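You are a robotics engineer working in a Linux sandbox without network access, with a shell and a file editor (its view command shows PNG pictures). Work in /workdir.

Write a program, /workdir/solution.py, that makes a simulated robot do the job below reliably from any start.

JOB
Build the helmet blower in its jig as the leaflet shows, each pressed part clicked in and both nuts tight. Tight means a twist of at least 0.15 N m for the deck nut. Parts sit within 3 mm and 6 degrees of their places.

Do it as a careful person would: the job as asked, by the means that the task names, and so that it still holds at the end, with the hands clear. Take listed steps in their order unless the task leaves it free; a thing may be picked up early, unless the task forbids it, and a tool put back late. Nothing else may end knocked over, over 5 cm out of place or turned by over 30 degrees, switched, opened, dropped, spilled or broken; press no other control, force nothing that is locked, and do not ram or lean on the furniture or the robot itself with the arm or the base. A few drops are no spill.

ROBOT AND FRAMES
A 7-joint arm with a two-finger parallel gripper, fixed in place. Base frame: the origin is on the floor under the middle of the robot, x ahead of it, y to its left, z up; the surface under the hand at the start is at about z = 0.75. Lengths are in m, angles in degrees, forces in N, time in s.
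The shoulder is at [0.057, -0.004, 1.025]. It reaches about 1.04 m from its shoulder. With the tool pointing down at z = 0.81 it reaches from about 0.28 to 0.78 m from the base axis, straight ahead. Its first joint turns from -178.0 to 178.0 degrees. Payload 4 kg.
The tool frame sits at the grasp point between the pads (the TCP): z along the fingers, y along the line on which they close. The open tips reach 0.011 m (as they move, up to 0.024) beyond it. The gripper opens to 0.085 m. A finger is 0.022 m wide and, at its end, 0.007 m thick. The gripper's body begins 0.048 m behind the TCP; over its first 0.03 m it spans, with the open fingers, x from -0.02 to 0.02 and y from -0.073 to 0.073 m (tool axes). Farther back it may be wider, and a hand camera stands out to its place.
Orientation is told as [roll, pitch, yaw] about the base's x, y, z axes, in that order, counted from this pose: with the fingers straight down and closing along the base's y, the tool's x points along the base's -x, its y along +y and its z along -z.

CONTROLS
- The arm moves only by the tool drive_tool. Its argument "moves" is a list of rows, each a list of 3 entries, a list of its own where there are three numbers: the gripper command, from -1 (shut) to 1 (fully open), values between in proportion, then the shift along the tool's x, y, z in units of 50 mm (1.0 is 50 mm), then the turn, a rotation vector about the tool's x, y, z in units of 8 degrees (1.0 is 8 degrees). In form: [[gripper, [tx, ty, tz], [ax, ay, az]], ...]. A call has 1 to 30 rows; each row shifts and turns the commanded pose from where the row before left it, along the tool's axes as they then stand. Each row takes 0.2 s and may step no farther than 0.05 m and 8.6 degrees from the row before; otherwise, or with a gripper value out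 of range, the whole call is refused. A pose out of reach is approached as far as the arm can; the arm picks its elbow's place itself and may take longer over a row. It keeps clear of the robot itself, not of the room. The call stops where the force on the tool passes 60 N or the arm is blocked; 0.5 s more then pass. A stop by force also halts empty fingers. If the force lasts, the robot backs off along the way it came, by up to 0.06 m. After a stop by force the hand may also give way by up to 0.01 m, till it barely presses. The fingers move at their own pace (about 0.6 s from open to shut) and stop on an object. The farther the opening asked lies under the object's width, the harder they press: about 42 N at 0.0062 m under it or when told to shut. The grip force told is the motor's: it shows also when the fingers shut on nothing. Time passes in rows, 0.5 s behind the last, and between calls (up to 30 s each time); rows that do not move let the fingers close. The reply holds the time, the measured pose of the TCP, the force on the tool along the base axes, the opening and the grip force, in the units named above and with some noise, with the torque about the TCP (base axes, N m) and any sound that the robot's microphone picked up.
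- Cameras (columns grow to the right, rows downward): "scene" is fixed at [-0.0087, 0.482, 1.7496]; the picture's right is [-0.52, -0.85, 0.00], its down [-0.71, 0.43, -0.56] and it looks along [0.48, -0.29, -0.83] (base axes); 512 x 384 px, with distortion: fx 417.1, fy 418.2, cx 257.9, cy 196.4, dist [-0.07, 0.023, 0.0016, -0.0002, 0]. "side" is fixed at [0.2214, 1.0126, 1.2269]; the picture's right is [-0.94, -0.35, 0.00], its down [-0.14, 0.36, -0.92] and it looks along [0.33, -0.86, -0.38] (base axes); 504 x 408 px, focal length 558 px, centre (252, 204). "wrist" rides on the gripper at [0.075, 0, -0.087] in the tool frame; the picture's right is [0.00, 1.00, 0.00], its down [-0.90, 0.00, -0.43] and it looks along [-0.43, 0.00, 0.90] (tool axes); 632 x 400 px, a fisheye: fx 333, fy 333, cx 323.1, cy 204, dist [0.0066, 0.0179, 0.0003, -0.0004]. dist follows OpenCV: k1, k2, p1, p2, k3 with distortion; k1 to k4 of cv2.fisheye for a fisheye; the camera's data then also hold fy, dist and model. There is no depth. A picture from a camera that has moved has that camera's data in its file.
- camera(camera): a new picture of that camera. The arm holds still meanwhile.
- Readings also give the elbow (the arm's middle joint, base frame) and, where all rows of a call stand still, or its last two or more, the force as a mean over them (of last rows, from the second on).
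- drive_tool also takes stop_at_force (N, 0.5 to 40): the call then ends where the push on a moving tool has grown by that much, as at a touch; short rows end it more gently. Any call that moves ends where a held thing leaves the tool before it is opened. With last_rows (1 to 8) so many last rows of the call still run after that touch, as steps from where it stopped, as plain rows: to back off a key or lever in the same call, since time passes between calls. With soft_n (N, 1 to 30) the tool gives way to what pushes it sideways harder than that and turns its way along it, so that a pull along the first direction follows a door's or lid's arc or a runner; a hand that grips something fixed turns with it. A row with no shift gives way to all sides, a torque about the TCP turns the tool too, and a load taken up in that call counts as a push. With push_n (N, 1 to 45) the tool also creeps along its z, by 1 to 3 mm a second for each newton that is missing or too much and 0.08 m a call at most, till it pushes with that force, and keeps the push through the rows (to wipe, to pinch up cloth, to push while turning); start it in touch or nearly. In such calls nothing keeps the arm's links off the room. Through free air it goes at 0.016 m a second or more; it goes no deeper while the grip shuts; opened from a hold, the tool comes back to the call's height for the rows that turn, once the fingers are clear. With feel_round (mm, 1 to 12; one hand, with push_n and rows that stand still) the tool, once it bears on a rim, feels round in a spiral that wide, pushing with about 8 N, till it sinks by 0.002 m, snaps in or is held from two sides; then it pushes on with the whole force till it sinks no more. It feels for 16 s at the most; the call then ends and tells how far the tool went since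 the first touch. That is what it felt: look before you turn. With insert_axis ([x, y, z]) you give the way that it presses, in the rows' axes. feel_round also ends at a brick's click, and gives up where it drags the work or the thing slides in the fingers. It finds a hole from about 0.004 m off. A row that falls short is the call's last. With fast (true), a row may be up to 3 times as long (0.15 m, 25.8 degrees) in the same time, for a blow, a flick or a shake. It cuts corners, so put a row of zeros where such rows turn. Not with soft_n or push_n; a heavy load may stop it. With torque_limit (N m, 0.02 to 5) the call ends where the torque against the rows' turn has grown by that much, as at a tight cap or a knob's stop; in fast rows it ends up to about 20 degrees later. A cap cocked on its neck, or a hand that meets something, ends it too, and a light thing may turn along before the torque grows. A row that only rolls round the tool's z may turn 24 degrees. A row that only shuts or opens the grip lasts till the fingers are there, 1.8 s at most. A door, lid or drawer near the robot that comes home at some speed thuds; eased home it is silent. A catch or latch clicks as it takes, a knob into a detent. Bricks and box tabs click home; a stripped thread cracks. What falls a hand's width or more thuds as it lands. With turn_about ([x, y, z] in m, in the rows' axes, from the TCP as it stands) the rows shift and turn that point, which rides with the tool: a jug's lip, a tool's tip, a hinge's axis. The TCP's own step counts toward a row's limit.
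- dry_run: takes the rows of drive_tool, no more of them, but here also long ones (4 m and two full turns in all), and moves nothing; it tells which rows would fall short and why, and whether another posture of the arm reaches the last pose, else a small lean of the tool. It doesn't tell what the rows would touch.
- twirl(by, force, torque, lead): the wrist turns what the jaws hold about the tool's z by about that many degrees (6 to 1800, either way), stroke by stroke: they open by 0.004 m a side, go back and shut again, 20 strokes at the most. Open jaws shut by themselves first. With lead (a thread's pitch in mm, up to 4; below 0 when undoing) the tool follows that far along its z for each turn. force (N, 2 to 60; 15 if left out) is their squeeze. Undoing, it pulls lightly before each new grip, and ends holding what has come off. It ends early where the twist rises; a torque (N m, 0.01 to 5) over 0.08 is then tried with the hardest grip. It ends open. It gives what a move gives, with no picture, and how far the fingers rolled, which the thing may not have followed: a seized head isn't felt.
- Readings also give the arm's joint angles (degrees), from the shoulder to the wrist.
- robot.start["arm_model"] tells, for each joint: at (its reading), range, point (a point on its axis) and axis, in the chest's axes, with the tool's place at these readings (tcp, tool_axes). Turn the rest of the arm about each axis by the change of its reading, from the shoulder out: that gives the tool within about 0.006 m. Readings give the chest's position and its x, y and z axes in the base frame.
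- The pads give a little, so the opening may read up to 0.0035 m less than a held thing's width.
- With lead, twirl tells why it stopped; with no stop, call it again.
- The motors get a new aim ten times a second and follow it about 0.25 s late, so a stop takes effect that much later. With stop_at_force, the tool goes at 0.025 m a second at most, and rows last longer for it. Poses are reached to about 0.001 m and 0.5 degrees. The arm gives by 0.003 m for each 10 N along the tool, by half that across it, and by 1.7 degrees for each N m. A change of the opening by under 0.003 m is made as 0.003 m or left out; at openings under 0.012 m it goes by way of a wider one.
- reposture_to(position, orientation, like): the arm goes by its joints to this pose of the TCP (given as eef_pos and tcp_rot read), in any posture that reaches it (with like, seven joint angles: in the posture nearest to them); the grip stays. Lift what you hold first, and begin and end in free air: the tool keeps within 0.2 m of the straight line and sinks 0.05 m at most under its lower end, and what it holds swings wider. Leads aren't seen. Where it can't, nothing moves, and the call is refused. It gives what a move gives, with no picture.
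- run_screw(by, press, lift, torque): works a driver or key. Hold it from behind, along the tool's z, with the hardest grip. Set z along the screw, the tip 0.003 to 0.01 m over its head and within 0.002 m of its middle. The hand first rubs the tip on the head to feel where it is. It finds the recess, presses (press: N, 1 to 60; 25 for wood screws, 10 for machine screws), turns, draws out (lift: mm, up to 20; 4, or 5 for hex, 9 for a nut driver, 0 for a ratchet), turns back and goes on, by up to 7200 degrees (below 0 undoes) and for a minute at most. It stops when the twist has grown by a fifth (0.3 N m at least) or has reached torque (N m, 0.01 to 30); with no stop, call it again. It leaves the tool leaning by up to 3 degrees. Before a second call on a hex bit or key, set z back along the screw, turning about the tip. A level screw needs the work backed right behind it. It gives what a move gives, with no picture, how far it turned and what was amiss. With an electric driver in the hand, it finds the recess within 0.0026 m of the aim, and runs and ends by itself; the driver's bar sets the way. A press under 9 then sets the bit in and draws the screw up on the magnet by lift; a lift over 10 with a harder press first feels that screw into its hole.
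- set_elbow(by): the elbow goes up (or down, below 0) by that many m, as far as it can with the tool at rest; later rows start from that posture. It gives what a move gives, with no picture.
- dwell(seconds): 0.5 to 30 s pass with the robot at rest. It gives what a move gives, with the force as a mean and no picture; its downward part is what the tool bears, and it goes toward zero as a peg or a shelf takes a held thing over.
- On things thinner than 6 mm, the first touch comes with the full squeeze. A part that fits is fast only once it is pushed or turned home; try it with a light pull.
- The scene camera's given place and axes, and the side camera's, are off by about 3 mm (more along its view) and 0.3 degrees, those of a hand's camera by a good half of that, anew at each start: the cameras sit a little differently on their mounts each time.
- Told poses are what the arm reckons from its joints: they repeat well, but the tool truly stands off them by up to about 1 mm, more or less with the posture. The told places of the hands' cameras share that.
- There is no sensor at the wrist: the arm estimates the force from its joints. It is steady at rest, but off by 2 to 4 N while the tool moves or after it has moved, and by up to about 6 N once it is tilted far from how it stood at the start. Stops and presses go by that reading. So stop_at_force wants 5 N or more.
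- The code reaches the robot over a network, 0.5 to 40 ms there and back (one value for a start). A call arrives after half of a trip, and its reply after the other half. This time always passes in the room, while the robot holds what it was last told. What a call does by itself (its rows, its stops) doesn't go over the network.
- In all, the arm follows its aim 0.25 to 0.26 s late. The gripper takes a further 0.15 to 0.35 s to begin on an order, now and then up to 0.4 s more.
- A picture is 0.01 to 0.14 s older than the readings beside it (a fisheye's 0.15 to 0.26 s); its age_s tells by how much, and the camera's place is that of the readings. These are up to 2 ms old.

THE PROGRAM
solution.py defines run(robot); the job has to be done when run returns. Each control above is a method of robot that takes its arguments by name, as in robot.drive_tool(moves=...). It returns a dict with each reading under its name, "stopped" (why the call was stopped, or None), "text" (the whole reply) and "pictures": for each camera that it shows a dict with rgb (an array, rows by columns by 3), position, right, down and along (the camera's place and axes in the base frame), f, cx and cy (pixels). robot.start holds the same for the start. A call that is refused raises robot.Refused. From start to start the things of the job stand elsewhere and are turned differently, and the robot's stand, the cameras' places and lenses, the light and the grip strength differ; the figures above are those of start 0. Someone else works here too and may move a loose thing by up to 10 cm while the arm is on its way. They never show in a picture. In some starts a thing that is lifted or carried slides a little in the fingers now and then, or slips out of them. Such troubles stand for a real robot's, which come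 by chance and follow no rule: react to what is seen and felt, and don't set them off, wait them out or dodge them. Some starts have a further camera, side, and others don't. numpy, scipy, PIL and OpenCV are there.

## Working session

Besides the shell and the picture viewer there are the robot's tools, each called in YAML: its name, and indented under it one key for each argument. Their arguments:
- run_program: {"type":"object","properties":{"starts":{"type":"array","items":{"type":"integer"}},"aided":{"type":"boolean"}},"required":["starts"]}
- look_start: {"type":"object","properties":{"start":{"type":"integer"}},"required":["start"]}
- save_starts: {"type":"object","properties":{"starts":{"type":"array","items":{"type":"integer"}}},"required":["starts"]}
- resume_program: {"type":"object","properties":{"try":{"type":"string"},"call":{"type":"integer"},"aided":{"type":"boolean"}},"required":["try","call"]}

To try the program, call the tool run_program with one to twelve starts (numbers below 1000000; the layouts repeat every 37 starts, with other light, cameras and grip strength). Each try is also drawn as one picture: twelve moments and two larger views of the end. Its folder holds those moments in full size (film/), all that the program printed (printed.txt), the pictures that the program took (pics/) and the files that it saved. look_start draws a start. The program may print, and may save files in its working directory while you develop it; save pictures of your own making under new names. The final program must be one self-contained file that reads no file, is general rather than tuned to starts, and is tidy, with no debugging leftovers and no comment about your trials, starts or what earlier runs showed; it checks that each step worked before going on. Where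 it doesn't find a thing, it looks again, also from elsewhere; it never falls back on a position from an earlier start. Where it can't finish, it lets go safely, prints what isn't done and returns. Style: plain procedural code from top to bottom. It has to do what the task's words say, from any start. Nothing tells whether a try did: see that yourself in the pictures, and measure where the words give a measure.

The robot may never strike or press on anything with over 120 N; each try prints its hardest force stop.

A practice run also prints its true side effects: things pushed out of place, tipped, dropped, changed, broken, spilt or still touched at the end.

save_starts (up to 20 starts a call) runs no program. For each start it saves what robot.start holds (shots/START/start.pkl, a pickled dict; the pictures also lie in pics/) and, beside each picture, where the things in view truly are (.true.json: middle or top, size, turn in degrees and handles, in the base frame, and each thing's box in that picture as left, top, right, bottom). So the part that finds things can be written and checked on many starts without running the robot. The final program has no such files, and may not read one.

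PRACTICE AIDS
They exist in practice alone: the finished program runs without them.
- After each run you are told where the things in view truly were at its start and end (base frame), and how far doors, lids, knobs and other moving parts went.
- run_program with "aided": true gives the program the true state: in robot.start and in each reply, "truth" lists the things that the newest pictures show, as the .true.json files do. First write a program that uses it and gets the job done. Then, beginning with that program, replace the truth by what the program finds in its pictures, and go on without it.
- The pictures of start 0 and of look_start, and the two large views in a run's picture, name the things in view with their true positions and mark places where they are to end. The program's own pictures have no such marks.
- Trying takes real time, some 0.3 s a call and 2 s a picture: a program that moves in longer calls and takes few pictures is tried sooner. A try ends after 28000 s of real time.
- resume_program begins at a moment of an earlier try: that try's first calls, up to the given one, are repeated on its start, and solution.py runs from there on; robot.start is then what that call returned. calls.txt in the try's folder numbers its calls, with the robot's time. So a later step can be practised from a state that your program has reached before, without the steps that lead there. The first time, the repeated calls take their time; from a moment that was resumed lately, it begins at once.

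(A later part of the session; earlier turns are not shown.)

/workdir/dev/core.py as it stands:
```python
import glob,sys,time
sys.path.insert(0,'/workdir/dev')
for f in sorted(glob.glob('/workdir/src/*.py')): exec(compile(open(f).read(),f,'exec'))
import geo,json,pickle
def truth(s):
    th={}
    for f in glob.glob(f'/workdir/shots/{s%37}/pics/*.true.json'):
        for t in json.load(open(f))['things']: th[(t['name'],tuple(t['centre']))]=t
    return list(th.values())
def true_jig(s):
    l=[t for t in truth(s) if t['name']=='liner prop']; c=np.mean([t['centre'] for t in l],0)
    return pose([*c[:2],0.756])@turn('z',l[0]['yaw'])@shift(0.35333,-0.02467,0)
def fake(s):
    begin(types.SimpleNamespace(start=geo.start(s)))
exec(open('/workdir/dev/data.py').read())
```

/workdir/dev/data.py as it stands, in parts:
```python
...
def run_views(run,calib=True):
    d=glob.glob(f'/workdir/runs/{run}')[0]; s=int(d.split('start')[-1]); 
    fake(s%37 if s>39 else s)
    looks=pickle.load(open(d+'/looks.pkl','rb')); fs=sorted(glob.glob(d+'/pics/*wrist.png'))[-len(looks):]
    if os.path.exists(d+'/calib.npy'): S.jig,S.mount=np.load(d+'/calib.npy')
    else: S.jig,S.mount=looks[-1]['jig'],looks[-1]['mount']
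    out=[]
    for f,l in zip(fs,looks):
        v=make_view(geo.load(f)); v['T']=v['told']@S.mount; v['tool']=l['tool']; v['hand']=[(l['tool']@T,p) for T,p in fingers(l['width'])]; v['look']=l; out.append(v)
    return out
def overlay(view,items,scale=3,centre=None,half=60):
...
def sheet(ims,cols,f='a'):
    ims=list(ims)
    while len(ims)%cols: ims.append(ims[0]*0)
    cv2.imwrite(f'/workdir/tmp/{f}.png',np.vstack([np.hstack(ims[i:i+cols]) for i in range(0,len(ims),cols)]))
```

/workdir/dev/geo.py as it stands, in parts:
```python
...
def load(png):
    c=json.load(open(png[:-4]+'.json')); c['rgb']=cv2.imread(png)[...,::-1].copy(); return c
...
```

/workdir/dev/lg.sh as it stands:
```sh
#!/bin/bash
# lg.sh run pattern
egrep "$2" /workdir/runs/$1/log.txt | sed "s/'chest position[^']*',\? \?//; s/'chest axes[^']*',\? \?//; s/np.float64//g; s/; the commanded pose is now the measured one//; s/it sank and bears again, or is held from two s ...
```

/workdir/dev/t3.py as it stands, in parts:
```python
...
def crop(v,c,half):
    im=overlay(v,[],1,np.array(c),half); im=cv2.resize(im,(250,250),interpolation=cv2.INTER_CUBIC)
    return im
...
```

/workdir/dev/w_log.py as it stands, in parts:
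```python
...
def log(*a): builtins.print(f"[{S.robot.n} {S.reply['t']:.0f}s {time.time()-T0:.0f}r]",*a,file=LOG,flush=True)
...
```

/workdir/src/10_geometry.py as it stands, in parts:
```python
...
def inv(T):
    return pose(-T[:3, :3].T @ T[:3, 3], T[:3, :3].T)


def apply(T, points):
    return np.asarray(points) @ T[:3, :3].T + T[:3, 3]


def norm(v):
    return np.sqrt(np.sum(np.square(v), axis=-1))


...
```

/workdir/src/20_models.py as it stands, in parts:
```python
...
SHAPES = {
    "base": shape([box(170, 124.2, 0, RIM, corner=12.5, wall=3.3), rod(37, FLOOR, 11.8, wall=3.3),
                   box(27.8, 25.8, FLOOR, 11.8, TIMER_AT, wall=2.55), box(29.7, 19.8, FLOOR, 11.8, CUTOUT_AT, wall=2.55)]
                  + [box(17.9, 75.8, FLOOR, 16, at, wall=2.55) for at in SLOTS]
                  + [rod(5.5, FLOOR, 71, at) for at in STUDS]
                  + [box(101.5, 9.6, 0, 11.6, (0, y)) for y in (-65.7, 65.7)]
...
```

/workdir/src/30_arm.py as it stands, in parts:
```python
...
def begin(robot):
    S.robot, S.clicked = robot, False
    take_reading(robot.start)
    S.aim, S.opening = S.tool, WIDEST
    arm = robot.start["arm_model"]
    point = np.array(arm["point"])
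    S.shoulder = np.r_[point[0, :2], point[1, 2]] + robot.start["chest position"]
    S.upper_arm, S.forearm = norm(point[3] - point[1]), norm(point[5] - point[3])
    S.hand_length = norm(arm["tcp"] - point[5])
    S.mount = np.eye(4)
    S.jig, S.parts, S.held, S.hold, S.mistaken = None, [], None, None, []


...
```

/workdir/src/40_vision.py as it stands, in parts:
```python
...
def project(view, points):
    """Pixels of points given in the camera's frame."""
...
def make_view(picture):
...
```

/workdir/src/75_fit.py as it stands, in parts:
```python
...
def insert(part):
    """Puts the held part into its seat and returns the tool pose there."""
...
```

```bash
cd /workdir && cat > dev/ins.py <<'EOF'
import sys,re,glob,collections
by=collections.defaultdict(list)
for d in sorted(glob.glob(f'/workdir/runs/{sys.argv[1]}_start*')):
    cur=None; s=''
    def flush():
        if cur and s: by[cur.split()[-1] if not cur.startswith('prop') else 'prop'].append(d.split('start')[-1]+':'+s)
    for l in open(d+'/log.txt'):
        w=l.split()
        if len(w)<4: continue
        if w[3]=='CHECKPOINT': flush(); cur=' '.join(w[4:]); s=''
        elif w[3]=='entered': s+=' e'+w[4]+('!' if 'True' in l.split('T(')[0].split()[-1] else '')
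        elif w[3]=='felt': s+=' f'+w[4]+('' if 'sank' in l else '~')+('!' if ' True' in l.split('T(')[0][-8:] else '')
        elif w[3]=='pressed':
            f=re.findall(r'\[([-0-9.]+), ([-0-9.]+), ([-0-9.]+)\]',l)[0][2]; s+=' p'+w[5]+'@'+f.split('.')[0]+('!' if ' True' in l else '')
        elif w[3]=='TROUBLE' and 'X' not in s[-2:]: s+=' X'
    flush()
for k,v in by.items(): print(k.upper(),' | '.join(v))
EOF
python3 dev/ins.py 011
```

```text
MOTOR 38: e7.4 f1.1 p0.8@12 p-1.8@19! | 39: e6.7 f1.2~ p-0.2@18! | 40: e1.1 p0.9@12 p-0.1@23! | 41: e1.2 p1.0@14 p-0.2@26! | 42: e0.9 p0.8@12 p-2.4@18! | 43: e1.1 p1.0@13 p-0.1@22! | 45: e0.6 p-0.2@9 p-1.4@18! | 46: e8.0 f1.3 p1.2@12 p-0.1@22! | 47: e1.2 p1.0@12 p-0.4@20! | 49: e1.1 p0.9@12 p-0.3@22! | 50: e1.3 p1.0@14 p-0.3@23! | 67: X e1.3 p1.2@12 p-1.9@19!
FAN 38: e0.9 p0.7@13 p-2.6@18 | 39: X | 40: e1.4 p1.2@14 p-0.2@24! | 41: e0.5 p0.1@15 p-0.8@25! | 42: e0.6 p0.4@12 p-0.8@21! | 43: e11.1 f-0.3 p-0.5@9 p-0.6@18 | 45: e10.9 f0.3 p-0.6@11 p-2.2@19 | 46: e10.8 f1.2 p-0.0@12 p-0.8@22! | 47: e10.7 f1.0 p0.6@10 p-0.0@20 | 49: e11.1 f-0.2 p-0.5@10 p-0.8@20 | 50: e10.3 f0.7 p0.4@13 p-1.2@21! | 67: e0.5 p0.4@12 p-0.3@21
FILTER 38: e11.4 f0.1 p-0.0@5 | 38: e12.0 f0.1 p-0.1@5 | 40: e0.0 p0.0@7 | 40: e-0.0 p-0.2@6 | 41: e1.9 p1.7@11 e1.7 p1.5@10 e13.7 f1.9 p1.7@10 X e-0.1 p-0.3@7 | 41: e-0.5 p-0.6@5 | 42: e-0.1 p-0.1@6 | 42: e-0.0 p-0.1@6 | 43: e11.4 f0.0 p0.0@6 | 43: e11.0 f-0.1 p-0.2@5 | 45: e-0.0 p-0.1@6 | 45: e0.4 p0.2@7 | 46: e8.6 p7.5@18 e8.4 p-2.7@0 | 46: e9.8 p9.4@20 e9.8 p9.5@21 e9.6 p9.4@20 X e0.7 p0.6@7 | 47: e11.3 f0.1 p0.1@5 | 47: e-0.0 p-0.0@6 | 49: e0.1 p0.0@7 | 49: e0.1 p0.0@5 | 50: e-0.0 p-0.0@7 | 50: e-0.2 p-0.3@6 | 67: e5.2 p5.0@13 e5.3 p5.1@12 e12.3 f0.7 p0.5@6 | 67: e9.9 p9.5@19 e9.8 p9.5@19 e9.9 p9.5@18 X e12.0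 f0.3 p0.1@5
TIMER 38: X e6.4 p-0.2@14! | 40: e6.2 p0.1@11! | 41: e8.1 f1.2! | 42: e6.5 p-0.2@12! | 43: e6.0 p-0.4@9! | 45: e10.3 f8.4~ e8.4 f6.4~ p1.6@24! | 46: X | 47: e6.1 p-0.1@11! | 49: e6.2 p-0.2@12! | 50: e6.0 p-0.4@13! | 67: X e6.5 p-0.2@14!
CUTOUT 38: e1.3 p1.1@13 p-0.3@25! | 40: e8.1 f0.3 p0.2@12 p0.1@26 | 41: e6.5 p6.2@28 p-3.5@22! | 42: e8.0 f0.4 p0.2@12 p-0.7@22 | 43: e8.6 f0.5 p0.4@11 p0.3@22 | 45: X | 47: e0.9 p0.7@12 p-0.4@22! | 49: e7.3 f1.4 p0.9@13 p-0.1@24! | 50: e7.7 f-0.2 p-0.3@8 p-0.4@22 | 67: e6.3 p6.1@20 p2.1@25 e1.2 p1.1@12 p0.9@24 X e7.9 f1.2 p0.4@13 p0.2@25 X
DECK 38: e0.2 p0.1@7 | 40: e0.1 p-0.1@3 | 41: e0.8 p0.7@6 | 42: e1.2 p1.2@6 | 43: e1.2 p1.1@7 | 47: X e0.0 p-0.1@4 | 49: e-0.1 p-0.1@3 | 50: e0.5 p0.4@7
NUT 38: e10.0 f4.3~ X | 40: e5.5 | 41: e5.5 X | 42: e5.6 X | 43: e9.3 f4.6~ X | 47: e9.5 f4.5~ X | 49: e5.5 | 49: e8.6 f4.5~ X | 50: e4.3 | 50: X e5.7 X
```

```bash
cd /workdir && dev/lg.sh 011_start67 "." 200 | awk '/CHECKPOINT timer/{f=1} /CHECKPOINT deck/{f=0} f' | grep -v "^.\{10,22\}\(flat\|host\|lined\|eased\)" | head -64
```

```text
[228 388s 1110r] CHECKPOINT timer
[233 400s 1130r] inspect timer [(0.68), (0.57), (0.62), (0.49)] (338.2,76.4,10.0 yaw-1.4 tilt89.8) moved [0.9 -0.0 -0.3 -1.1 -0.9 5.1] T(0.8,0.6,1.0 z[0.756, 0.776] tilt90 yaw-46.0)
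[233 400s 1133r] plan timer park c6.8 w6 tipz56.9 m5/5 lean15/15 wrist122/-14 to(326.7,-148.3,3.8 yaw-140.8 tilt90.0)
[236 412s 1150r] hover 0.76 [0.8 -0.0 -0.3 0.0 -1.3 0.0]
[239 416s 1159r] grip 0.0 of 5.8 26.6 [-0.5 0.5 -1.0 0.0 0.1 -0.0]
[240 418s 1165r] TROUBLE the fingers did not close on the timer as they should None
[247 432s 1198r] inspect timer [(0.22), (0.28), (0.32), (0.3)] (372.9,72.0,10.7 yaw180.0 tilt91.7) moved [-3.4 0.9 35.2 2.2 -177.8 2.6] T(-0.5,40.1,4.6 z[0.75, 0.774] tilt90 yaw-42.0)
[255 443s 1225r] find timer 0.39/0.63(332.2,98.4,6.0 yaw3.2 tilt90.1)
[260 456s 1247r] inspect timer [(0.73), (0.72), (0.63), (0.58)] (331.6,99.0,5.5 yaw3.1 tilt89.7) moved [0.6 -0.5 -0.6 -0.4 0.0 1.7] T(0.4,0.3,0.6 z[0.75, 0.774] tilt90 yaw-42.0)
[260 456s 1248r] plan timer park c8.7 w6 tipz64.3 m5/5 lean21/19 wrist122/-11 to(325.1,-146.5,3.8 yaw-136.8 tilt90.0)
[263 466s 1262r] hover 0.45 [0.0 -0.0 0.7 0.0 0.1 0.0]
[266 470s 1268r] grip 5.5 of 5.8 31.3 [0.2 0.8 0.1 -0.0 0.1 0.2]
[267 470s 1270r] gripped 0.28 [-0.2 -0.0 -0.1 -0.0 -0.0 0.0] T(-0.3,-0.8,0.8 z[0.75, 0.774] tilt90 yaw-41.0)
[271 479s 1291r] hold 0.27 [-1.0 -0.1 -0.0 -0.0 -0.0 0.2] T(-0.6,-0.7,1.1 z[0.764, 0.787] tilt90 yaw-178.0)
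[271 479s 1291r] SLID? 0.25 [0.3 0.0 -1.8 -0.0 -3.0 0.0] T(-0.5,-0.3,1.6 z[0.764, 0.787] tilt90 yaw-178.0)
[273 482s 1297r] put [0.3 0.1 -1.2 0.2 0.0 0.2] [-0.9, -0.5, 3.7] None
[280 492s 1314r] inspect timer [(0.58), (0.72), (0.37), (0.56)] (325.0,-146.3,4.4 yaw-136.4 tilt89.7) moved [-0.3 -0.6 0.5 0.2 0.8 89.6] T(-0.7,0.0,0.6 z[0.75, 0.772] tilt90 yaw-92.0)
[280 492s 1316r] plan timer park c2.4 w20 tipz13.3 m5/5 lean42/48 wrist-8/61 to(300.0,-170.0,-6.0 yaw115.2 tilt0.0)
[282 499s 1325r] hover 0.68 [0.0 0.4 0.1 -0.0 -0.0 0.0]
[285 504s 1330r] grip 19.9 of 20.0 26.4 [0.1 0.1 0.0 -0.3 -0.1 -0.3]
[286 504s 1333r] gripped 0.64 [0.2 -0.0 -0.0 -0.0 0.0 0.1] T(-0.4,-0.1,0.9 z[0.75, 0.772] tilt90 yaw-13.0)
[289 510s 1347r] hold 0.35 [-0.8 -0.0 0.0 -0.0 0.0 0.0] T(1.6,-0.9,0.7 z[0.765, 0.834] tilt1 yaw159.0)
[289 510s 1347r] SLID? 0.4 [0.5 -0.0 0.4 -0.0 -2.9 -0.0] T(1.8,-1.0,0.9 z[0.765, 0.834] tilt1 yaw159.0)
[291 513s 1352r] put [0.2 0.2 -0.3 -0.0 -0.2 0.2] [-0.6, 0.4, 4.3] None
[298 526s 1376r] inspect timer [(0.7), (0.4)] (300.0,-171.2,-6.6 yaw114.2 tilt0.2) moved [-1.4 0.8 -0.7 0.0 -0.1 -0.9] T(-0.4,-0.0,-0.2 z[0.75, 0.819] tilt0 yaw159.0)
[298 526s 1376r] plan timer HOME c0.6 w22 tipz20.0 m5/5 lean0/0 wrist-28/5
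[300 530s 1381r] hover 0.69 [-0.0 0.1 -0.0 0.0 0.0 -0.0]
[303 535s 1390r] grip 22.1 of 22.0 32.1 [0.0 0.1 0.1 0.2 -0.3 -0.2]
[304 535s 1392r] gripped 0.5 [-0.3 -0.0 -0.1 -0.0 0.0 0.0] T(0.7,0.4,0.3 z[0.75, 0.819] tilt0 yaw159.0)
[308 542s 1413r] hold 0.26 [0.6 -0.0 0.0 0.0 -0.0 -0.2] T(-0.9,0.7,0.6 z[0.773, 0.842] tilt1 yaw-136.0)
[308 542s 1413r] SLID? 0.29 [-0.0 -0.0 0.5 0.0 3.4 -0.2] T(-0.4,0.3,0.1 z[0.773, 0.842] tilt1 yaw-136.0)
[310 545s 1425r] entered 6.5 of 8.0 [-1.0 0.4 -6.5 -0.0 0.1 0.0] [-1.8, -0.7, 1.7] True False T(-1.2,0.6,0.8 z[0.766, 0.836] tilt1 yaw-136.0)
[311 547s 1432r] pressed 0.006 -0.2 [0.4 -0.1 0.2 -0.1 -0.2 0.1] [-4.8, 1.6, 14.1] True T(-0.9,0.4,1.1 z[0.76, 0.829] tilt0 yaw-136.0)
[315 552s 1443r] seat timer 0.64 0.4 [0.1 0.3 -0.1 0.5 0.5 -0.0] True T(-0.2,-0.2,1.4 z[0.76, 0.829] tilt0 yaw-136.0)
[315 552s 1443r] CHECKPOINT cutout
[320 560s 1456r] inspect cutout [(0.67)] (273.5,-70.2,6.4 yaw70.7 tilt88.8) moved [-0.2 0.1 0.3 -0.8 1.4 1.4] T(0.5,0.4,0.6 z[0.756, 0.77] tilt90 yaw25.0)
[320 560s 1460r] plan cutout park c1.9 w24 tipz16.0 m5/5 lean0/0 wrist11/-1 to(291.3,-180.8,0.8 yaw51.0 tilt90.0)
[322 568s 1470r] hover 0.68 [0.3 0.0 -0.1 -0.0 -1.0 -0.0]
[325 571s 1477r] grip 24.0 of 24.0 26.5 [-0.1 -0.2 -0.2 0.1 -0.0 0.0]
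[326 571s 1480r] gripped 0.49 [-0.3 -0.0 0.2 0.0 0.0 -0.1] T(-0.6,1.0,0.7 z[0.756, 0.771] tilt90 yaw25.0)
[329 575s 1490r] hold 0.59 [-0.3 -0.0 0.0 0.0 0.0 -0.2] T(-0.6,0.4,0.2 z[0.766, 0.78] tilt90 yaw6.0)
[331 577s 1494r] put [0.4 -0.2 0.3 0.0 -0.2 0.1] [-0.5, -0.9, 2.2] None
[338 587s 1511r] inspect cutout [(0.72)] (291.4,-180.1,0.6 yaw50.9 tilt90.7) moved [0.1 0.0 0.3 0.6 0.0 0.9] T(-0.3,0.5,0.3 z[0.75, 0.764] tilt90 yaw6.0)
[338 587s 1513r] plan cutout park c2.9 w24 tipz16.0 m5/5 lean21/69 wrist-1/-28 to(300.0,-170.0,-6.0 yaw115.2 tilt0.0)
[340 593s 1523r] hover 0.71 [0.0 0.0 -0.3 0.0 0.1 -0.0]
[343 597s 1530r] grip 24.0 of 24.0 32.4 [-0.3 -0.4 -0.1 0.0 0.1 0.0]
[344 597s 1532r] gripped 0.66 [0.4 -0.0 0.1 0.0 -0.0 -0.0] T(0.0,0.7,0.7 z[0.75, 0.764] tilt90 yaw6.0)
[347 603s 1548r] hold 0.51 [0.4 -0.0 -0.0 0.0 0.0 -0.0] T(-0.3,0.5,-0.1 z[0.766, 0.794] tilt0 yaw-19.0)
[349 606s 1552r] put [-0.8 0.1 0.5 -0.1 0.1 0.0] [-1.3, -1.6, -2.5] None
[356 618s 1572r] inspect cutout [(0.64)] (300.1,-169.9,-5.5 yaw115.4 tilt0.4) moved [0.1 0.1 1.4 0.2 -0.4 0.2] T(0.2,-0.0,1.3 z[0.75, 0.778] tilt0 yaw-20.0)
[356 618s 1573r] plan cutout HOME c0.9 w24 tipz17.0 m5/5 lean0/0 wrist-26/-1
[358 623s 1581r] hover 0.71 [0.0 0.3 -0.0 0.0 -0.0 -0.3]
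[361 627s 1585r] grip 24.0 of 24.0 26.4 [-0.2 0.2 -0.2 -0.1 0.0 -0.0]
[362 627s 1587r] gripped 0.51 [0.2 -0.0 0.2 0.0 -0.0 -0.1] T(0.1,0.4,0.9 z[0.75, 0.778] tilt0 yaw-20.0)
[366 634s 1601r] hold 0.42 [1.3 -0.0 0.0 0.0 -0.0 -0.0] T(-0.7,0.1,1.9 z[0.772, 0.8] tilt0 yaw45.0)
[366 634s 1601r] SLID? 0.48 [-0.4 -0.0 2.7 -0.0 0.1 0.0] T(-0.9,0.4,-0.8 z[0.772, 0.8] tilt0 yaw45.0)
[368 637s 1608r] entered 6.3 of 8.0 [-0.2 0.6 -6.3 -0.1 0.1 -0.0] [-0.9, 0.4, 0.2] True False T(-0.8,-0.0,-0.8 z[0.768, 0.796] tilt0 yaw45.0)
[369 639s 1613r] pressed 0.006 6.1 [0.1 -0.1 -6.1 0.0 0.2 0.0] [-6.3, 5.1, 20.7] False T(-0.7,0.9,0.0 z[0.767, 0.795] tilt0 yaw45.0)
[370 640s 1619r] pressed 0.013 2.1 [1.5 -0.4 -2.1 -0.1 0.6 0.0] [-6.5, 3.8, 25.5] False T(0.7,-0.1,-4.0 z[0.767, 0.795] tilt1 yaw45.0)
[374 644s 1629r] hold 0.11 [-0.3 -0.0 -0.0 0.0 -0.0 -0.0] T(-0.3,-0.5,-4.2 z[0.778, 0.806] tilt1 yaw45.0)
[374 644s 1629r] SLID? 0.3 [0.2 -0.0 1.1 -0.0 -6.2 -0.0] T(-2.5,1.7,-5.1 z[0.778, 0.806] tilt1 yaw45.0)
[376 648s 1636r] entered 1.2 of 8.0 [-0.6 0.2 -1.2 -0.0 -0.3 0.0] [-0.9, -0.4, 0.9] True False T(-2.3,1.1,-6.0 z[0.767, 0.796] tilt5 yaw45.0)
[377 649s 1640r] pressed 0.006 1.1 [0.4 -0.0 -1.0 0.0 0.2 -0.0] [-3.8, 2.2, 12.9] False T(-2.1,1.8,-6.1 z[0.767, 0.796] tilt5 yaw45.0)
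[378 651s 1645r] pressed 0.013 0.9 [0.7 -0.1 -0.8 -0.1 0.5 -0.1] [-7.2, 5.0, 24.9] False T(-1.7,1.5,-5.3 z[0.767, 0.796] tilt6 yaw45.0)
```

```bash
cd /workdir && for s in 38 40 41 42 43 47 49 50 67; do echo == $s; dev/lg.sh 011_start$s "." 200 | awk '/CHECKPOINT cutout/{f=1} /CHECKPOINT deck/{f=0} f' | egrep "pressed|seat" | tail -2; done; python3 - <<'EOF'
import pickle
L=pickle.load(open('/workdir/runs/011_start40/looks.pkl','rb'))
t=L[-1]['truth']; 
print(type(t)); 
for x in (t['things'] if isinstance(t,dict) else t): print({k:v for k,v in x.items() if k not in('box',)})
EOF
```

```text
== 38
[249 438s 1171r] pressed 0.013 -0.3 [0.0 0.1 0.3 -0.1 0.2 0.0] [-6.0, 3.8, 25.0] True T(0.6,-0.7,-0.4 z[0.76, 0.788] tilt0 yaw-135.0)
[253 442s 1180r] seat cutout 0.77 0.3 [0.1 0.2 0.1 0.1 0.4 0.1] True T(0.8,0.0,-0.2 z[0.76, 0.788] tilt0 yaw-135.0)
== 40
[225 404s 1109r] pressed 0.013 0.1 [0.4 -0.4 -0.1 -0.1 0.2 -0.0] [-6.5, 1.7, 26.1] False T(0.2,-0.1,0.3 z[0.76, 0.788] tilt179 yaw46.0)
[229 408s 1123r] seat cutout 0.64 1.3 [-1.1 1.0 -0.0 1.3 0.2 0.3] False T(-1.7,0.2,0.1 z[0.76, 0.788] tilt180 yaw45.0)
== 41
[298 528s 1415r] pressed 0.013 -3.5 [0.5 -0.0 3.5 -0.0 0.0 -0.1] [-5.3, 0.0, 22.1] True T(-2.2,0.5,-3.5 z[0.76, 0.788] tilt0 yaw90.0)
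[302 532s 1427r] seat cutout 0.71 0.2 [-0.2 -0.1 0.0 -1.2 0.4 0.3] True T(-1.6,1.3,-0.0 z[0.76, 0.788] tilt0 yaw90.0)
== 42
[206 362s 1014r] pressed 0.013 -0.7 [1.2 -0.2 0.7 -0.2 0.2 -0.0] [-1.6, 3.4, 22.3] False T(-0.5,0.1,0.0 z[0.76, 0.788] tilt180 yaw-135.0)
[210 366s 1030r] seat cutout 0.64 1.8 [-1.4 0.7 -0.1 -1.5 0.1 0.6] False T(0.9,0.0,0.6 z[0.76, 0.788] tilt180 yaw-135.0)
== 43
[227 408s 1180r] pressed 0.013 0.3 [1.0 0.6 -0.2 0.1 0.0 -0.1] [-8.1, 2.5, 22.1] False T(-0.3,0.1,0.3 z[0.76, 0.788] tilt180 yaw-89.0)
[231 412s 1194r] seat cutout 0.68 1.4 [0.1 1.3 0.0 -0.5 0.0 0.6] False T(1.6,-1.0,0.0 z[0.76, 0.788] tilt180 yaw-89.0)
== 47
[284 498s 1266r] pressed 0.013 -0.4 [0.2 0.4 0.4 -0.0 0.1 0.0] [-4.4, 4.1, 22.7] True T(0.9,-0.2,1.1 z[0.76, 0.788] tilt0 yaw45.0)
[288 502s 1277r] seat cutout 0.67 0.4 [-0.2 -0.4 0.0 -0.5 -0.2 0.2] True T(1.0,0.5,1.5 z[0.76, 0.788] tilt0 yaw45.0)
== 49
[189 328s 995r] pressed 0.013 -0.1 [0.6 -0.1 0.1 0.1 0.1 0.1] [-3.7, 6.2, 24.6] True T(-1.0,2.5,-0.5 z[0.76, 0.788] tilt1 yaw-135.0)
[193 332s 1008r] seat cutout 0.61 1.2 [0.5 -0.9 0.0 0.6 0.6 -0.2] True T(-0.1,1.4,-0.5 z[0.76, 0.788] tilt0 yaw-135.0)
== 50
[238 424s 1144r] pressed 0.013 -0.4 [1.1 0.3 0.5 -0.1 0.3 0.0] [-2.7, 2.6, 22.0] False T(-0.3,-1.5,0.5 z[0.76, 0.788] tilt180 yaw45.0)
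[242 428s 1158r] seat cutout 0.7 0.4 [0.2 -0.0 -0.0 1.6 -0.4 -0.0] False T(0.4,-0.7,0.9 z[0.76, 0.788] tilt180 yaw45.0)
== 67
[404 702s 1769r] pressed 0.013 0.2 [1.3 0.2 -0.2 -0.0 0.2 0.1] [-4.6, 2.6, 25.0] False T(-1.9,0.7,-0.9 z[0.764, 0.789] tilt65 yaw45.0)
[408 707s 1780r] seat cutout 0.18 1.7 [-1.2 -0.9 0.1 -0.1 -1.0 -0.0] False T(4.4,-1.9,-0.1 z[0.761, 0.789] tilt52 yaw45.0)
<class 'list'>
{'name': 'air filter', 'centre': [0.403, -0.404, 0.784], 'size': [0.012, 0.07, 0.048], 'yaw': -136.0, 'tilt': 0, 'foot_top_z': [0.76, 0.808]}
{'name': 'air filter', 'centre': [0.504, -0.305, 0.784], 'size': [0.012, 0.07, 0.048], 'yaw': 44.0, 'tilt': 0, 'foot_top_z': [0.76, 0.808]}
{'name': 'blower deck', 'centre': [0.454, -0.354, 0.803], 'size': [0.17, 0.124, 0.059], 'yaw': -136.0, 'tilt': 0, 'foot_top_z': [0.774, 0.833]}
{'name': 'heater ring', 'centre': [0.313, -0.553, 0.771], 'size': [0.041, 0.041, 0.03], 'yaw': -135.0, 'tilt': 0, 'foot_top_z': [0.756, 0.786]}
{'name': 'fan motor', 'centre': [0.454, -0.355, 0.781], 'size': [0.03, 0.03, 0.042], 'yaw': -91.0, 'tilt': 0, 'foot_top_z': [0.76, 0.802]}
{'name': 'fan', 'centre': [0.454, -0.355, 0.802], 'size': [0.053, 0.054, 0.022], 'yaw': -121.0, 'tilt': 0, 'foot_top_z': [0.791, 0.813]}
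{'name': 'thermal cutout', 'centre': [0.445, -0.302, 0.774], 'size': [0.024, 0.014, 0.028], 'yaw': 45.0, 'tilt': 180, 'foot_top_z': [0.76, 0.788]}
{'name': 'timer', 'centre': [0.402, -0.344, 0.794], 'size': [0.022, 0.02, 0.069], 'yaw': -135.0, 'tilt': 0, 'foot_top_z': [0.76, 0.829]}
{'name': 'deck nut', 'centre': [0.417, -0.391, 0.824], 'size': [0.022, 0.022, 0.012], 'yaw': 4.0, 'tilt': 0, 'foot_top_z': [0.818, 0.83]}
{'name': 'deck nut', 'centre': [0.812, -0.075, 0.756], 'size': [0.022, 0.022, 0.012], 'yaw': -141.0, 'tilt': 0, 'foot_top_z': [0.75, 0.762]}
{'name': 'air duct', 'centre': [0.256, -0.61, 0.801], 'size': [0.057, 0.057, 0.09], 'yaw': -135.0, 'tilt': 0, 'foot_top_z': [0.756, 0.846]}
{'name': 'nozzle guard', 'centre': [0.176, -0.707, 0.773], 'size': [0.057, 0.057, 0.036], 'yaw': -33.0, 'tilt': 13, 'foot_top_z': [0.748, 0.799]}
{'name': 'timer wheel', 'centre': [0.108, -0.625, 0.763], 'size': [0.023, 0.023, 0.014], 'yaw': -166.0, 'tilt': 0, 'foot_top_z': [0.756, 0.77]}
{'name': 'liner prop', 'centre': [0.697, -0.124, 0.798], 'size': [0.018, 0.018, 0.085], 'yaw': -135.0, 'tilt': 0, 'foot_top_z': [0.756, 0.841]}
{'name': 'liner prop', 'centre': [0.732, -0.159, 0.798], 'size': [0.018, 0.018, 0.085], 'yaw': -135.0, 'tilt': 0, 'foot_top_z': [0.756, 0.841]}
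{'name': 'liner prop', 'centre': [0.505, -0.063, 0.792], 'size': [0.018, 0.018, 0.085], 'yaw': -175.0, 'tilt': 0, 'foot_top_z': [0.75, 0.835]}
```

```bash
cd /workdir && cat > dev/crop.py <<'EOF'
# crop.py name kind run... : crops round the true part in the close looks
import sys; sys.path.insert(0,'/workdir/dev')
from core import *
name=sys.argv[1]; maxfar=float(sys.argv[2]); per=int(sys.argv[3]); ims=[]
for run in sys.argv[4:]:
    d=f'/workdir/runs/{run}'; looks=pickle.load(open(d+'/looks.pkl','rb')); fs=sorted(glob.glob(d+'/pics/*wrist.png'))[-len(looks):]
    got=[]
    for f,l in zip(fs,looks):
        ts=[t for t in l['truth'] if t['name']==name]
        if not ts: continue
        v=geo.load(f); 
        for t in ts:
            far=norm(np.array(t['centre'])-v['position'])
            if far<maxfar: got.append((f,v,t,far,l))
    for f,v,t,far,l in [got[int(i)] for i in np.linspace(0,len(got)-1,per)]:
        v=make_view(v); c=project(v,apply(inv(v['T']),t['centre'])); half=int(max(t['size'])*333/far*0.8)
        o=np.round(c-half); im=cv2.warpAffine(v['rgb'][...,::-1].copy(),np.array([[1,0,-o[0]],[0,1,-o[1]]]),(2*half,2*half))
        im=cv2.resize((255*(im/255.)**0.7).astype(np.uint8),(220,220),interpolation=cv2.INTER_CUBIC)
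        cv2.putText(im,f"{run[-2:]} c{l['call']} t{t['tilt']} y{t['yaw']:.0f}",(2,12),0,0.45,(0,255,255),1); ims.append(im)
sheet(ims,per)
EOF
python3 dev/crop.py "thermal cutout" 0.19 7 011_start40 011_start42 011_start43 011_start38 011_start49
```

```text
(no output)
```

View /workdir/tmp/a.png

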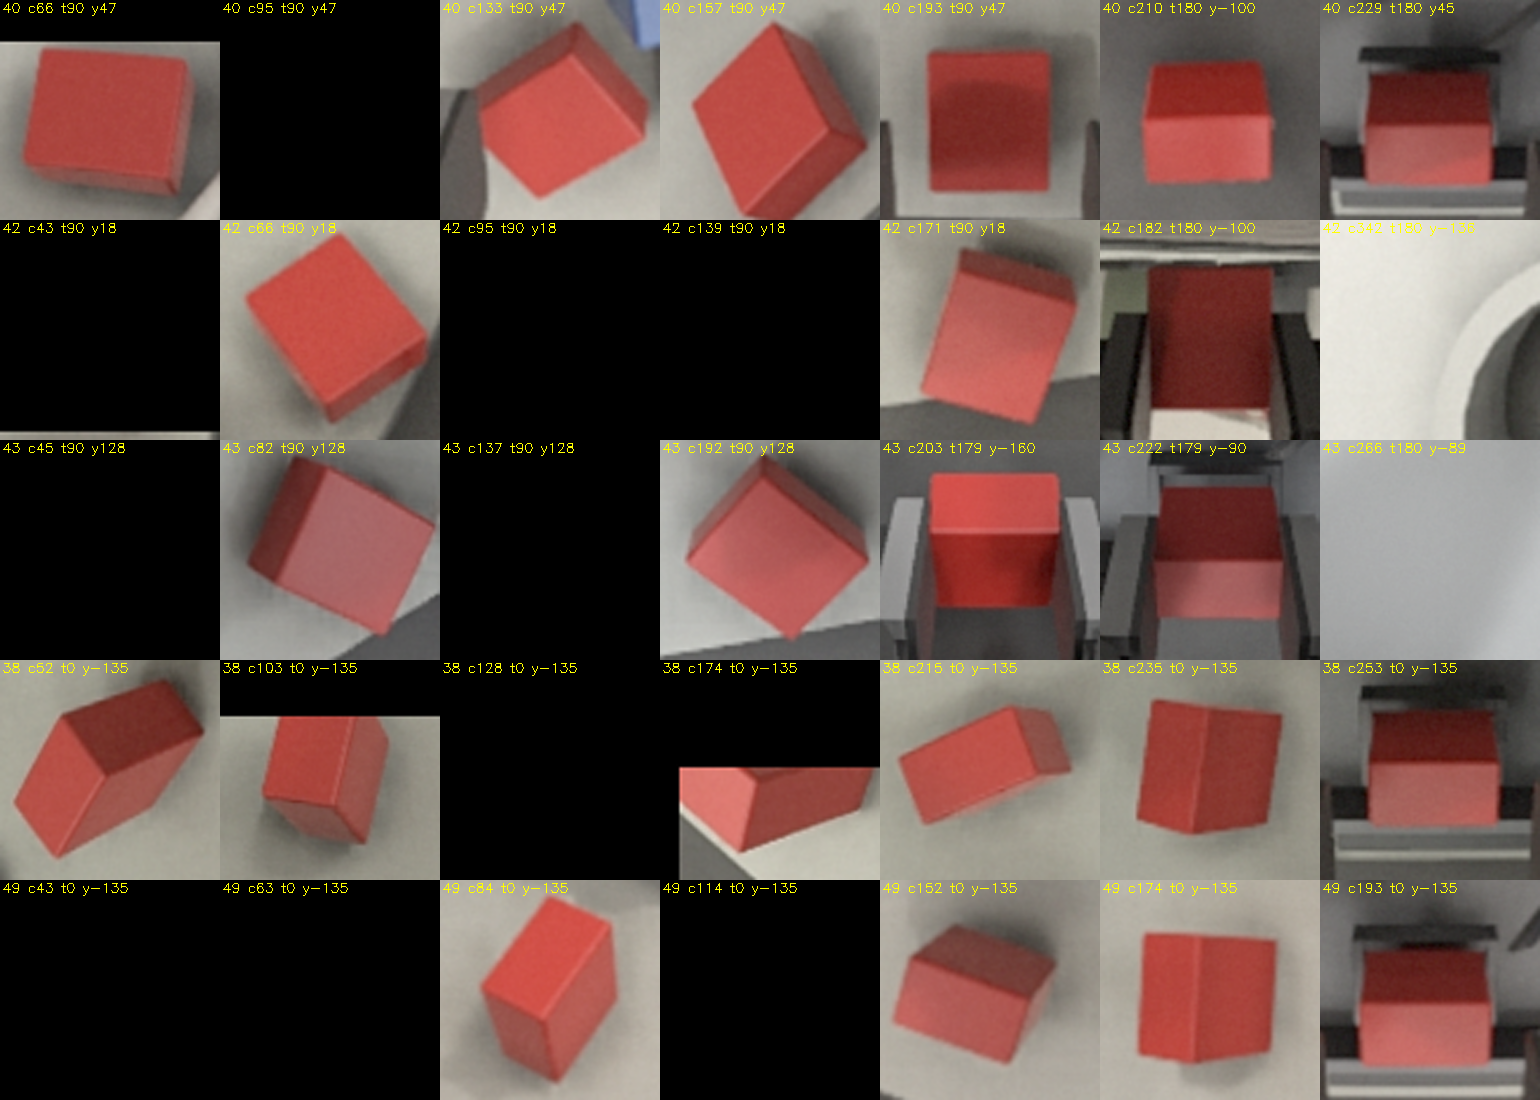

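```bash
cd /workdir
cat > dev/moved.py <<'EOF'
# things that changed place between looks although not held
import sys,pickle,glob,numpy as np,re
sys.path.insert(0,'/workdir/dev')
from core import *
TN={'deck':'blower deck','duct':'air duct','prop':'liner prop','filter':'air filter','heater':'heater ring','guard':'nozzle guard','fan':'fan','timer':'timer','cutout':'thermal cutout','wheel':'timer wheel','motor':'fan motor','nut':'deck nut'}
np.set_printoptions(precision=0,suppress=True,linewidth=200)
for d in sorted(glob.glob(f'/workdir/runs/{sys.argv[1]}_start*')):
    L=pickle.load(open(d+'/looks.pkl','rb')); J=L[-1]['jig']; n=0
    for a,b in zip(L,L[1:]):
        if not a['truth']: break
        held={TN[next(p for p in l['parts'] if p['name']==l['held'])['kind']] for l in (a,b) if l['held']}
        for t in b['truth']:
            o=[u for u in a['truth'] if u['name']==t['name']]
            if t['name'] in held or not o: continue
            u=min(o,key=lambda u:norm(np.subtract(u['centre'],t['centre'])))
            if norm(np.subtract(u['centre'],t['centre']))>0.004 and n<6:
                n+=1; print(d.split('start')[-1],a['call'],'->',b['call'],t['name'],apply(inv(J),u['centre'])*1e3,apply(inv(J),t['centre'])*1e3,'tilt',u['tilt'],t['tilt'],'tool',apply(inv(J),a['tool'][:3,3])*1e3,apply(inv(J),b['tool'][:3,3])*1e3)
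EOF
python3 dev/moved.py 011
```

```text
41 20 -> 22 liner prop [-389.    8.   42.] [-389.   58.   42.] tilt 0 0 tool [ 213. -152.  171.] [   3. -117.  171.]
41 32 -> 34 liner prop [-389.    8.   42.] [-389.   58.   42.] tilt 0 0 tool [ -6. -26. 127.] [  6.  46. 121.]
41 69 -> 72 liner prop [-389.    8.   42.] [-389.   58.   42.] tilt 0 0 tool [-513.   25.  169.] [ 44. 142.  65.]
41 84 -> 91 liner prop [-389.    8.   42.] [-389.   58.   42.] tilt 0 0 tool [ 223. -171.   38.] [ 234. -171.   72.]
41 93 -> 95 liner prop [-389.    8.   42.] [-389.   58.   42.] tilt 0 0 tool [ 234. -184.   70.] [ 240. -170.   68.]
41 116 -> 118 liner prop [-389.    8.   42.] [-389.   58.   42.] tilt 0 0 tool [202. -50.  66.] [215. -41.  55.]
46 179 -> 187 air filter [73.  0. 28.] [282. -73.  35.] tilt 0 29 tool [-73.   0.  76.] [286. -84.  68.]
46 187 -> 199 air filter [282. -73.  35.] [290. -80.  36.] tilt 29 32 tool [286. -84.  68.] [277. -78.  68.]
46 187 -> 199 thermal cutout [286. -43.  14.] [332. -51.   7.] tilt 0 90 tool [286. -84.  68.] [277. -78.  68.]
46 187 -> 199 timer [288. -83.  10.] [282. -90.   8.] tilt 82 90 tool [286. -84.  68.] [277. -78.  68.]
46 199 -> 201 air filter [290. -80.  36.] [279. -74.  35.] tilt 32 32 tool [277. -78.  68.] [288. -83.  68.]
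46 201 -> 203 air filter [279. -74.  35.] [180. -57. 146.] tilt 32 54 tool [288. -83.  68.] [179. -82. 171.]
50 187 -> 190 thermal cutout [263. -53.   6.] [314. -43.   6.] tilt 90 90 tool [ 30. -44. 106.] [259. -58.  65.]
50 472 -> 478 air filter [71.  0. 27.] [144. -84.  60.] tilt 0 94 tool [-54.  -4.  92.] [ 142. -113.  171.]
50 472 -> 478 air filter [71.  0. 27.] [ 138. -226.   54.] tilt 0 95 tool [-54.  -4.  92.] [ 142. -113.  171.]
50 472 -> 478 blower deck [-1. -2. 46.] [ 157. -155.   58.] tilt 0 90 tool [-54.  -4.  92.] [ 142. -113.  171.]
50 472 -> 478 fan motor [-1. -1. 24.] [ 136. -153.   59.] tilt 0 90 tool [-54.  -4.  92.] [ 142. -113.  171.]
50 472 -> 478 fan [ 0. -0. 45.] [ 156. -154.   59.] tilt 0 90 tool [-54.  -4.  92.] [ 142. -113.  171.]
67 20 -> 22 liner prop [-389.    7.   41.] [-390.   57.   41.] tilt 0 0 tool [ 211. -156.  170.] [   1. -157.  170.]
67 24 -> 26 liner prop [-389.    7.   41.] [-390.   57.   41.] tilt 0 0 tool [-210. -158.  169.] [-419. -159.  169.]
67 28 -> 30 liner prop [-389.    7.   41.] [-390.   57.   41.] tilt 0 0 tool [ 17. -14. 128.] [ 19.  10. 128.]
67 36 -> 38 liner prop [-389.    7.   41.] [-390.   57.   41.] tilt 0 0 tool [-19.  11. 127.] [-19. -13. 127.]
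67 41 -> 43 liner prop [-389.    7.   41.] [-390.   57.   41.] tilt 0 0 tool [-53. 114.  66.] [-61. 105.  64.]
67 76 -> 78 liner prop [-389.    7.   41.] [-390.   57.   41.] tilt 0 0 tool [-221. -150.  171.] [-221. -270.  170.]
```

```bash
cd /workdir && cat > dev/moved.py <<'EOF'
# things that changed place between looks although not held
import sys,pickle,glob,numpy as np,re
sys.path.insert(0,'/workdir/dev')
from core import *
TN={'deck':'blower deck','duct':'air duct','prop':'liner prop','filter':'air filter','heater':'heater ring','guard':'nozzle guard','fan':'fan','timer':'timer','cutout':'thermal cutout','wheel':'timer wheel','motor':'fan motor','nut':'deck nut'}
np.set_printoptions(precision=0,suppress=True,linewidth=200)
for d in sorted(glob.glob(f'/workdir/runs/{sys.argv[1]}_start*')):
    L=pickle.load(open(d+'/looks.pkl','rb')); J=L[-1]['jig']; n=0; seen=[]
    for k,(a,b) in enumerate(zip(L,L[1:])):
        if not a['truth']: break
        seen=a['truth']+seen
        held={TN[next(p for p in l['parts'] if p['name']==l['held'])['kind']] for l in (a,b) if l['held']}
        for t in b['truth']:
            o=[u for u in seen if u['name']==t['name']]
            if t['name'] in held or not o: continue
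            u=min(o,key=lambda u:norm(np.subtract(u['centre'],t['centre'])))
            if norm(np.subtract(u['centre'],t['centre']))>0.004 and n<int(sys.argv[2]) and (k>12 or t['name'] not in('liner prop','air filter','deck nut')):
                n+=1; print(d.split('start')[-1],a['call'],'->',b['call'],t['name'],apply(inv(J),u['centre'])*1e3,apply(inv(J),t['centre'])*1e3,'tilt',u['tilt'],t['tilt'],'yaw',u['yaw'],t['yaw'],'tool',apply(inv(J),a['tool'][:3,3])*1e3,apply(inv(J),b['tool'][:3,3])*1e3)
EOF
python3 dev/moved.py 011 3; python3 dev/moved.py 009 3
```

```text
41 206 -> 210 heater ring [241.  41.  15.] [203. -38.  15.] tilt 0 0 yaw -90.0 -93.0 tool [181.  40.  71.] [180.  41.  40.]
41 439 -> 445 air filter [74. -0. 46.] [ 78. -13.  42.] tilt 0 6 yaw 90.0 83.0 tool [51.  2. 92.] [-29.  21. 171.]
41 439 -> 445 air filter [-70.   2.  28.] [-63.   4.  33.] tilt 0 6 yaw -91.0 -97.0 tool [51.  2. 92.] [-29.  21. 171.]
46 179 -> 187 air filter [182.  39.  24.] [282. -73.  35.] tilt 0 29 yaw -135.0 -23.0 tool [-73.   0.  76.] [286. -84.  68.]
46 187 -> 199 air filter [282. -73.  35.] [290. -80.  36.] tilt 29 32 yaw -23.0 -143.0 tool [286. -84.  68.] [277. -78.  68.]
46 187 -> 199 thermal cutout [287. -46.  14.] [332. -51.   7.] tilt 0 90 yaw -135.0 -121.0 tool [286. -84.  68.] [277. -78.  68.]
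50 187 -> 190 thermal cutout [263. -53.   6.] [314. -43.   6.] tilt 90 90 yaw -50.0 -30.0 tool [ 30. -44. 106.] [259. -58.  65.]
50 472 -> 478 air filter [70. -1. 44.] [144. -84.  60.] tilt 0 94 yaw -135.0 -52.0 tool [-54.  -4.  92.] [ 142. -113.  171.]
50 472 -> 478 air filter [70. -1. 44.] [ 138. -226.   54.] tilt 0 95 yaw -135.0 -52.0 tool [-54.  -4.  92.] [ 142. -113.  171.]
67 236 -> 245 timer [374.  75.   9.] [366. 101.   5.] tilt 90 90 yaw -46.0 -42.0 tool [395.  69.  57.] [370.  62. 103.]Traceback (most recent call last):
  File "/workdir/dev/moved.py", line 10, in <module>
    if not a['truth']: break
           ~^^^^^^^^^
KeyError: 'truth'
```

```bash
cd /workdir && python3 - <<'EOF'
import re
for s in (40,41,42,49,50):
    L=open(f'runs/011_start{s}/calls_full.txt').read().split('\n')
    def val(l):
        v=re.findall(r'\[([^\]]*)\]',l.split('}')[1]); tz=float(v[3].split(',')[2]); w,g=l.split('}')[1].split(']')[4].split()[:2]; return tz,float(w)*1e3,float(g),float(v[1].split(',')[2])
    out=[]
    for i,l in enumerate(L):
        if 'torque_limit' in l:
            a,b=val(l),val(L[i+1]); out.append(f"{a[0]-b[0]:+.2f}({a[3]-b[3]:+.1f}°,w{a[1]:.1f})")
    hard=[int(x.split()[0][1:]) for x in open(f'runs/011_start{s}/log.txt') if ' tighten ' in x][11]
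    a,b=val(L[hard-1]),val(L[hard])
    print(s,' '.join(out),'| hard',f"{a[0]-b[0]:+.2f}({a[3]-b[3]:+.1f}°)",a[2],[round(val(L[k-1])[1],1) for k in range(hard-12,hard+1)])
EOF
grep -h " grip " runs/011_start*/log.txt | awk '{print $8}' | sort -n | awk '{a[NR]=$1} END{print a[1],a[int(NR*.1)],a[int(NR/2)],a[int(NR*.9)],a[NR]}'; grep -h " shut 2" runs/011_start*/log.txt; dev/lg.sh 011_start40 " grip " 100
```

```text
40 +0.14(-0.5°,w22.0) +0.16(+0.0°,w20.4) +0.05(-0.5°,w20.4) +0.23(+0.0°,w20.4) -0.06(-0.1°,w20.4) -0.05(+0.0°,w20.4) +0.12(-0.1°,w20.4) -0.04(-0.6°,w20.4) +0.14(+0.0°,w20.4) -0.09(+0.0°,w22.0) -0.09(+0.0°,w22.0) -0.07(+0.0°,w22.0) +0.15(+0.0°,w21.1) | hard +0.41(+0.8°) 37.8 [20.4, 20.4, 20.9, 20.9, 21.1, 21.6, 22.0, 22.0, 21.6, 21.6, 20.9, 20.4, 20.9]
41 -0.03(-0.1°,w20.3) -0.03(-0.2°,w20.3) -0.06(-0.2°,w20.3) +0.01(-0.5°,w20.3) +0.07(+0.4°,w20.3) +0.04(-0.4°,w20.3) +0.01(+0.3°,w20.3) -0.02(-0.1°,w20.3) -0.04(-0.1°,w20.3) +0.11(+0.6°,w21.2) +0.11(+0.5°,w21.2) +0.25(+0.5°,w20.9) +0.07(+0.6°,w20.9) | hard +0.13(+0.0°) 37.0 [22.0, 21.6, 21.2, 20.9, 20.3, 20.3, 20.9, 20.9, 21.2, 21.6, 22.0, 22.0, 21.6]
42 +0.05(+0.0°,w20.3) -0.12(+0.0°,w20.3) +0.01(-0.1°,w20.3) -0.01(-0.1°,w20.3) -0.01(-0.3°,w20.3) -0.08(+0.0°,w20.3) +0.02(+0.0°,w20.3) +0.07(+0.0°,w20.3) +0.01(+0.0°,w20.3) -0.13(-0.5°,w20.3) -0.03(+0.0°,w20.3) -0.05(+0.0°,w22.0) | hard +0.18(+0.4°) 35.6 [22.0, 22.0, 22.0, 21.5, 21.2, 20.3, 20.3, 20.3, 20.9, 21.2, 21.5, 22.0, 22.0]
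49 +0.03(-0.5°,w22.1) -0.07(+0.0°,w20.4) +0.00(+0.0°,w20.4) +0.04(+0.0°,w20.4) -0.02(-0.5°,w20.4) -0.04(+0.0°,w20.4) -0.01(+0.0°,w20.4) | hard +0.01(+0.0°) 35.6 [22.1, 22.1, 22.1, 22.1, 22.1, 22.1, 22.1, 22.1, 22.1, 22.1, 22.1, 22.1, 22.1]
50 +0.00(+0.0°,w20.4) -0.03(-0.1°,w21.6) +0.00(+0.0°,w20.4) +0.02(-0.1°,w20.4) -0.08(+0.0°,w20.4) -0.03(-0.5°,w20.4) +0.03(+0.0°,w20.4) +0.06(+0.0°,w20.4) +0.05(+0.0°,w20.4) +0.15(+0.5°,w21.2) +0.02(+0.5°,w20.8) +0.06(-0.1°,w21.2) +0.00(+0.3°,w20.4) +0.01(-0.3°,w20.4) +0.02(-0.5°,w20.4) -0.08(-0.4°,w20.4) +0.06(-0.1°,w20.4) -0.06(+0.3°,w20.4) +0.09(+0.1°,w20.4) +0.02(-0.1°,w20.4) | hard +0.11(+0.5°) 37.7 [22.0, 21.6, 21.2, 20.8, 20.4, 20.4, 20.8, 20.8, 21.2, 21.6, 22.0, 22.0, 22.0]
0.0 22.7 30.2 37.4 44.2
[301 534s 1417r] shut 2 21.6 17.9 [0.2, 0.2, 0.7] 0.05
[356 628s 1650r] shut 2 21.6 17.1 [2.0, 0.0, -0.6] 0.04
[264 469s 1319r] shut 2 21.5 17.3 [-0.3, 0.4, 0.6] -0.01
[248 431s 1248r] shut 2 20.4 21.1 [-0.2, 2.2, 0.4] -0.02
[296 525s 1400r] shut 2 20.4 17.7 [-2.1, -0.8, -1.1] -0.06
[414 748s 2035r] shut 2 21.6 17.6 [0.8, -0.3, 1.2] 0.05
[48 101s 267r] grip 29.5 of 29.6 31.3 [-0.0 -0.3 -0.9 0.1 0.0 0.1]
[71 137s 367r] grip 17.6 of 18.0 27.8 [0.2 0.3 0.3 0.2 0.1 0.1]
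[94 172s 486r] grip 70.0 of 70.0 37.4 [0.1 0.0 0.0 0.1 -0.2 0.1]
[116 205s 591r] grip 70.0 of 70.0 30.0 [-0.3 -0.6 -0.4 0.2 0.1 0.3]
[138 249s 708r] grip 22.4 of 22.0 30.8 [-0.2 0.1 0.0 0.2 0.2 0.0]
[156 278s 778r] grip 22.0 of 22.0 37.4 [-0.4 -0.1 0.5 -0.1 -0.2 -0.2]
[174 313s 858r] grip 22.0 of 22.0 30.8 [0.3 0.1 -0.2 0.2 0.0 0.2]
[196 348s 964r] grip 23.9 of 24.0 30.2 [-0.4 0.0 0.2 0.2 -0.0 -0.1]
[215 384s 1045r] grip 23.9 of 24.0 30.2 [0.7 0.2 -0.6 0.1 0.1 -0.1]
[239 425s 1161r] grip 50.0 of 50.0 32.0 [0.3 -0.2 0.1 0.1 -0.0 -0.3]
[263 468s 1259r] grip 21.1 of 22.0 37.1 [-0.2 -0.1 -0.7 0.0 -0.0 0.0]
[281 494s 1310r] grip 21.6 of 22.0 36.7 [-0.2 0.0 0.0 0.2 0.1 0.3]
[386 712s 1929r] grip 17.6 of 17.6 26.2 [-0.2 -0.1 -0.5 0.1 -0.1 -0.1]
[409 754s 2003r] grip 17.6 of 17.6 29.5 [-0.2 0.1 -0.6 0.0 -0.2 0.0]
```

```bash
cd /workdir && cat > dev/ov.py <<'EOF'
# ov.py run:call:name ... overlays of the program's belief after that look
import sys; sys.path.insert(0,'/workdir/dev')
from core import *
ims=[]; cache={}
for a in sys.argv[2:]:
    run,call,name=a.split(':')
    if run not in cache: cache[run]=run_views(run)
    V=cache[run]; k=[v['look']['call'] for v in V].index(int(call)); v=V[k]; l=V[min(k+1,len(V)-1)]['look']
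    p=next(p for p in l['parts'] if p['name']==name); T=p['T'] if v['look']['held']!=name else v['tool']@v['look']['hold']; m=SHAPES[p['kind']]
    c=apply(T,m['middle']); half=int(m['reach']*333/norm(c-v['T'][:3,3])*1.25)
    ims.append(cv2.resize(overlay(v,[(T,m)],3,c,half),(380,380),interpolation=cv2.INTER_AREA))
sheet(ims,int(sys.argv[1]))
EOF
python3 dev/ov.py 4 "011_start46:118:left filter" "011_start46:120:left filter" "011_start46:122:left filter" "011_start46:162:left filter" "011_start41:137:right filter" "011_start41:139:right filter" "011_start41:141:right filter" "011_start67:170:left filter"
```

```text
(no output)
```

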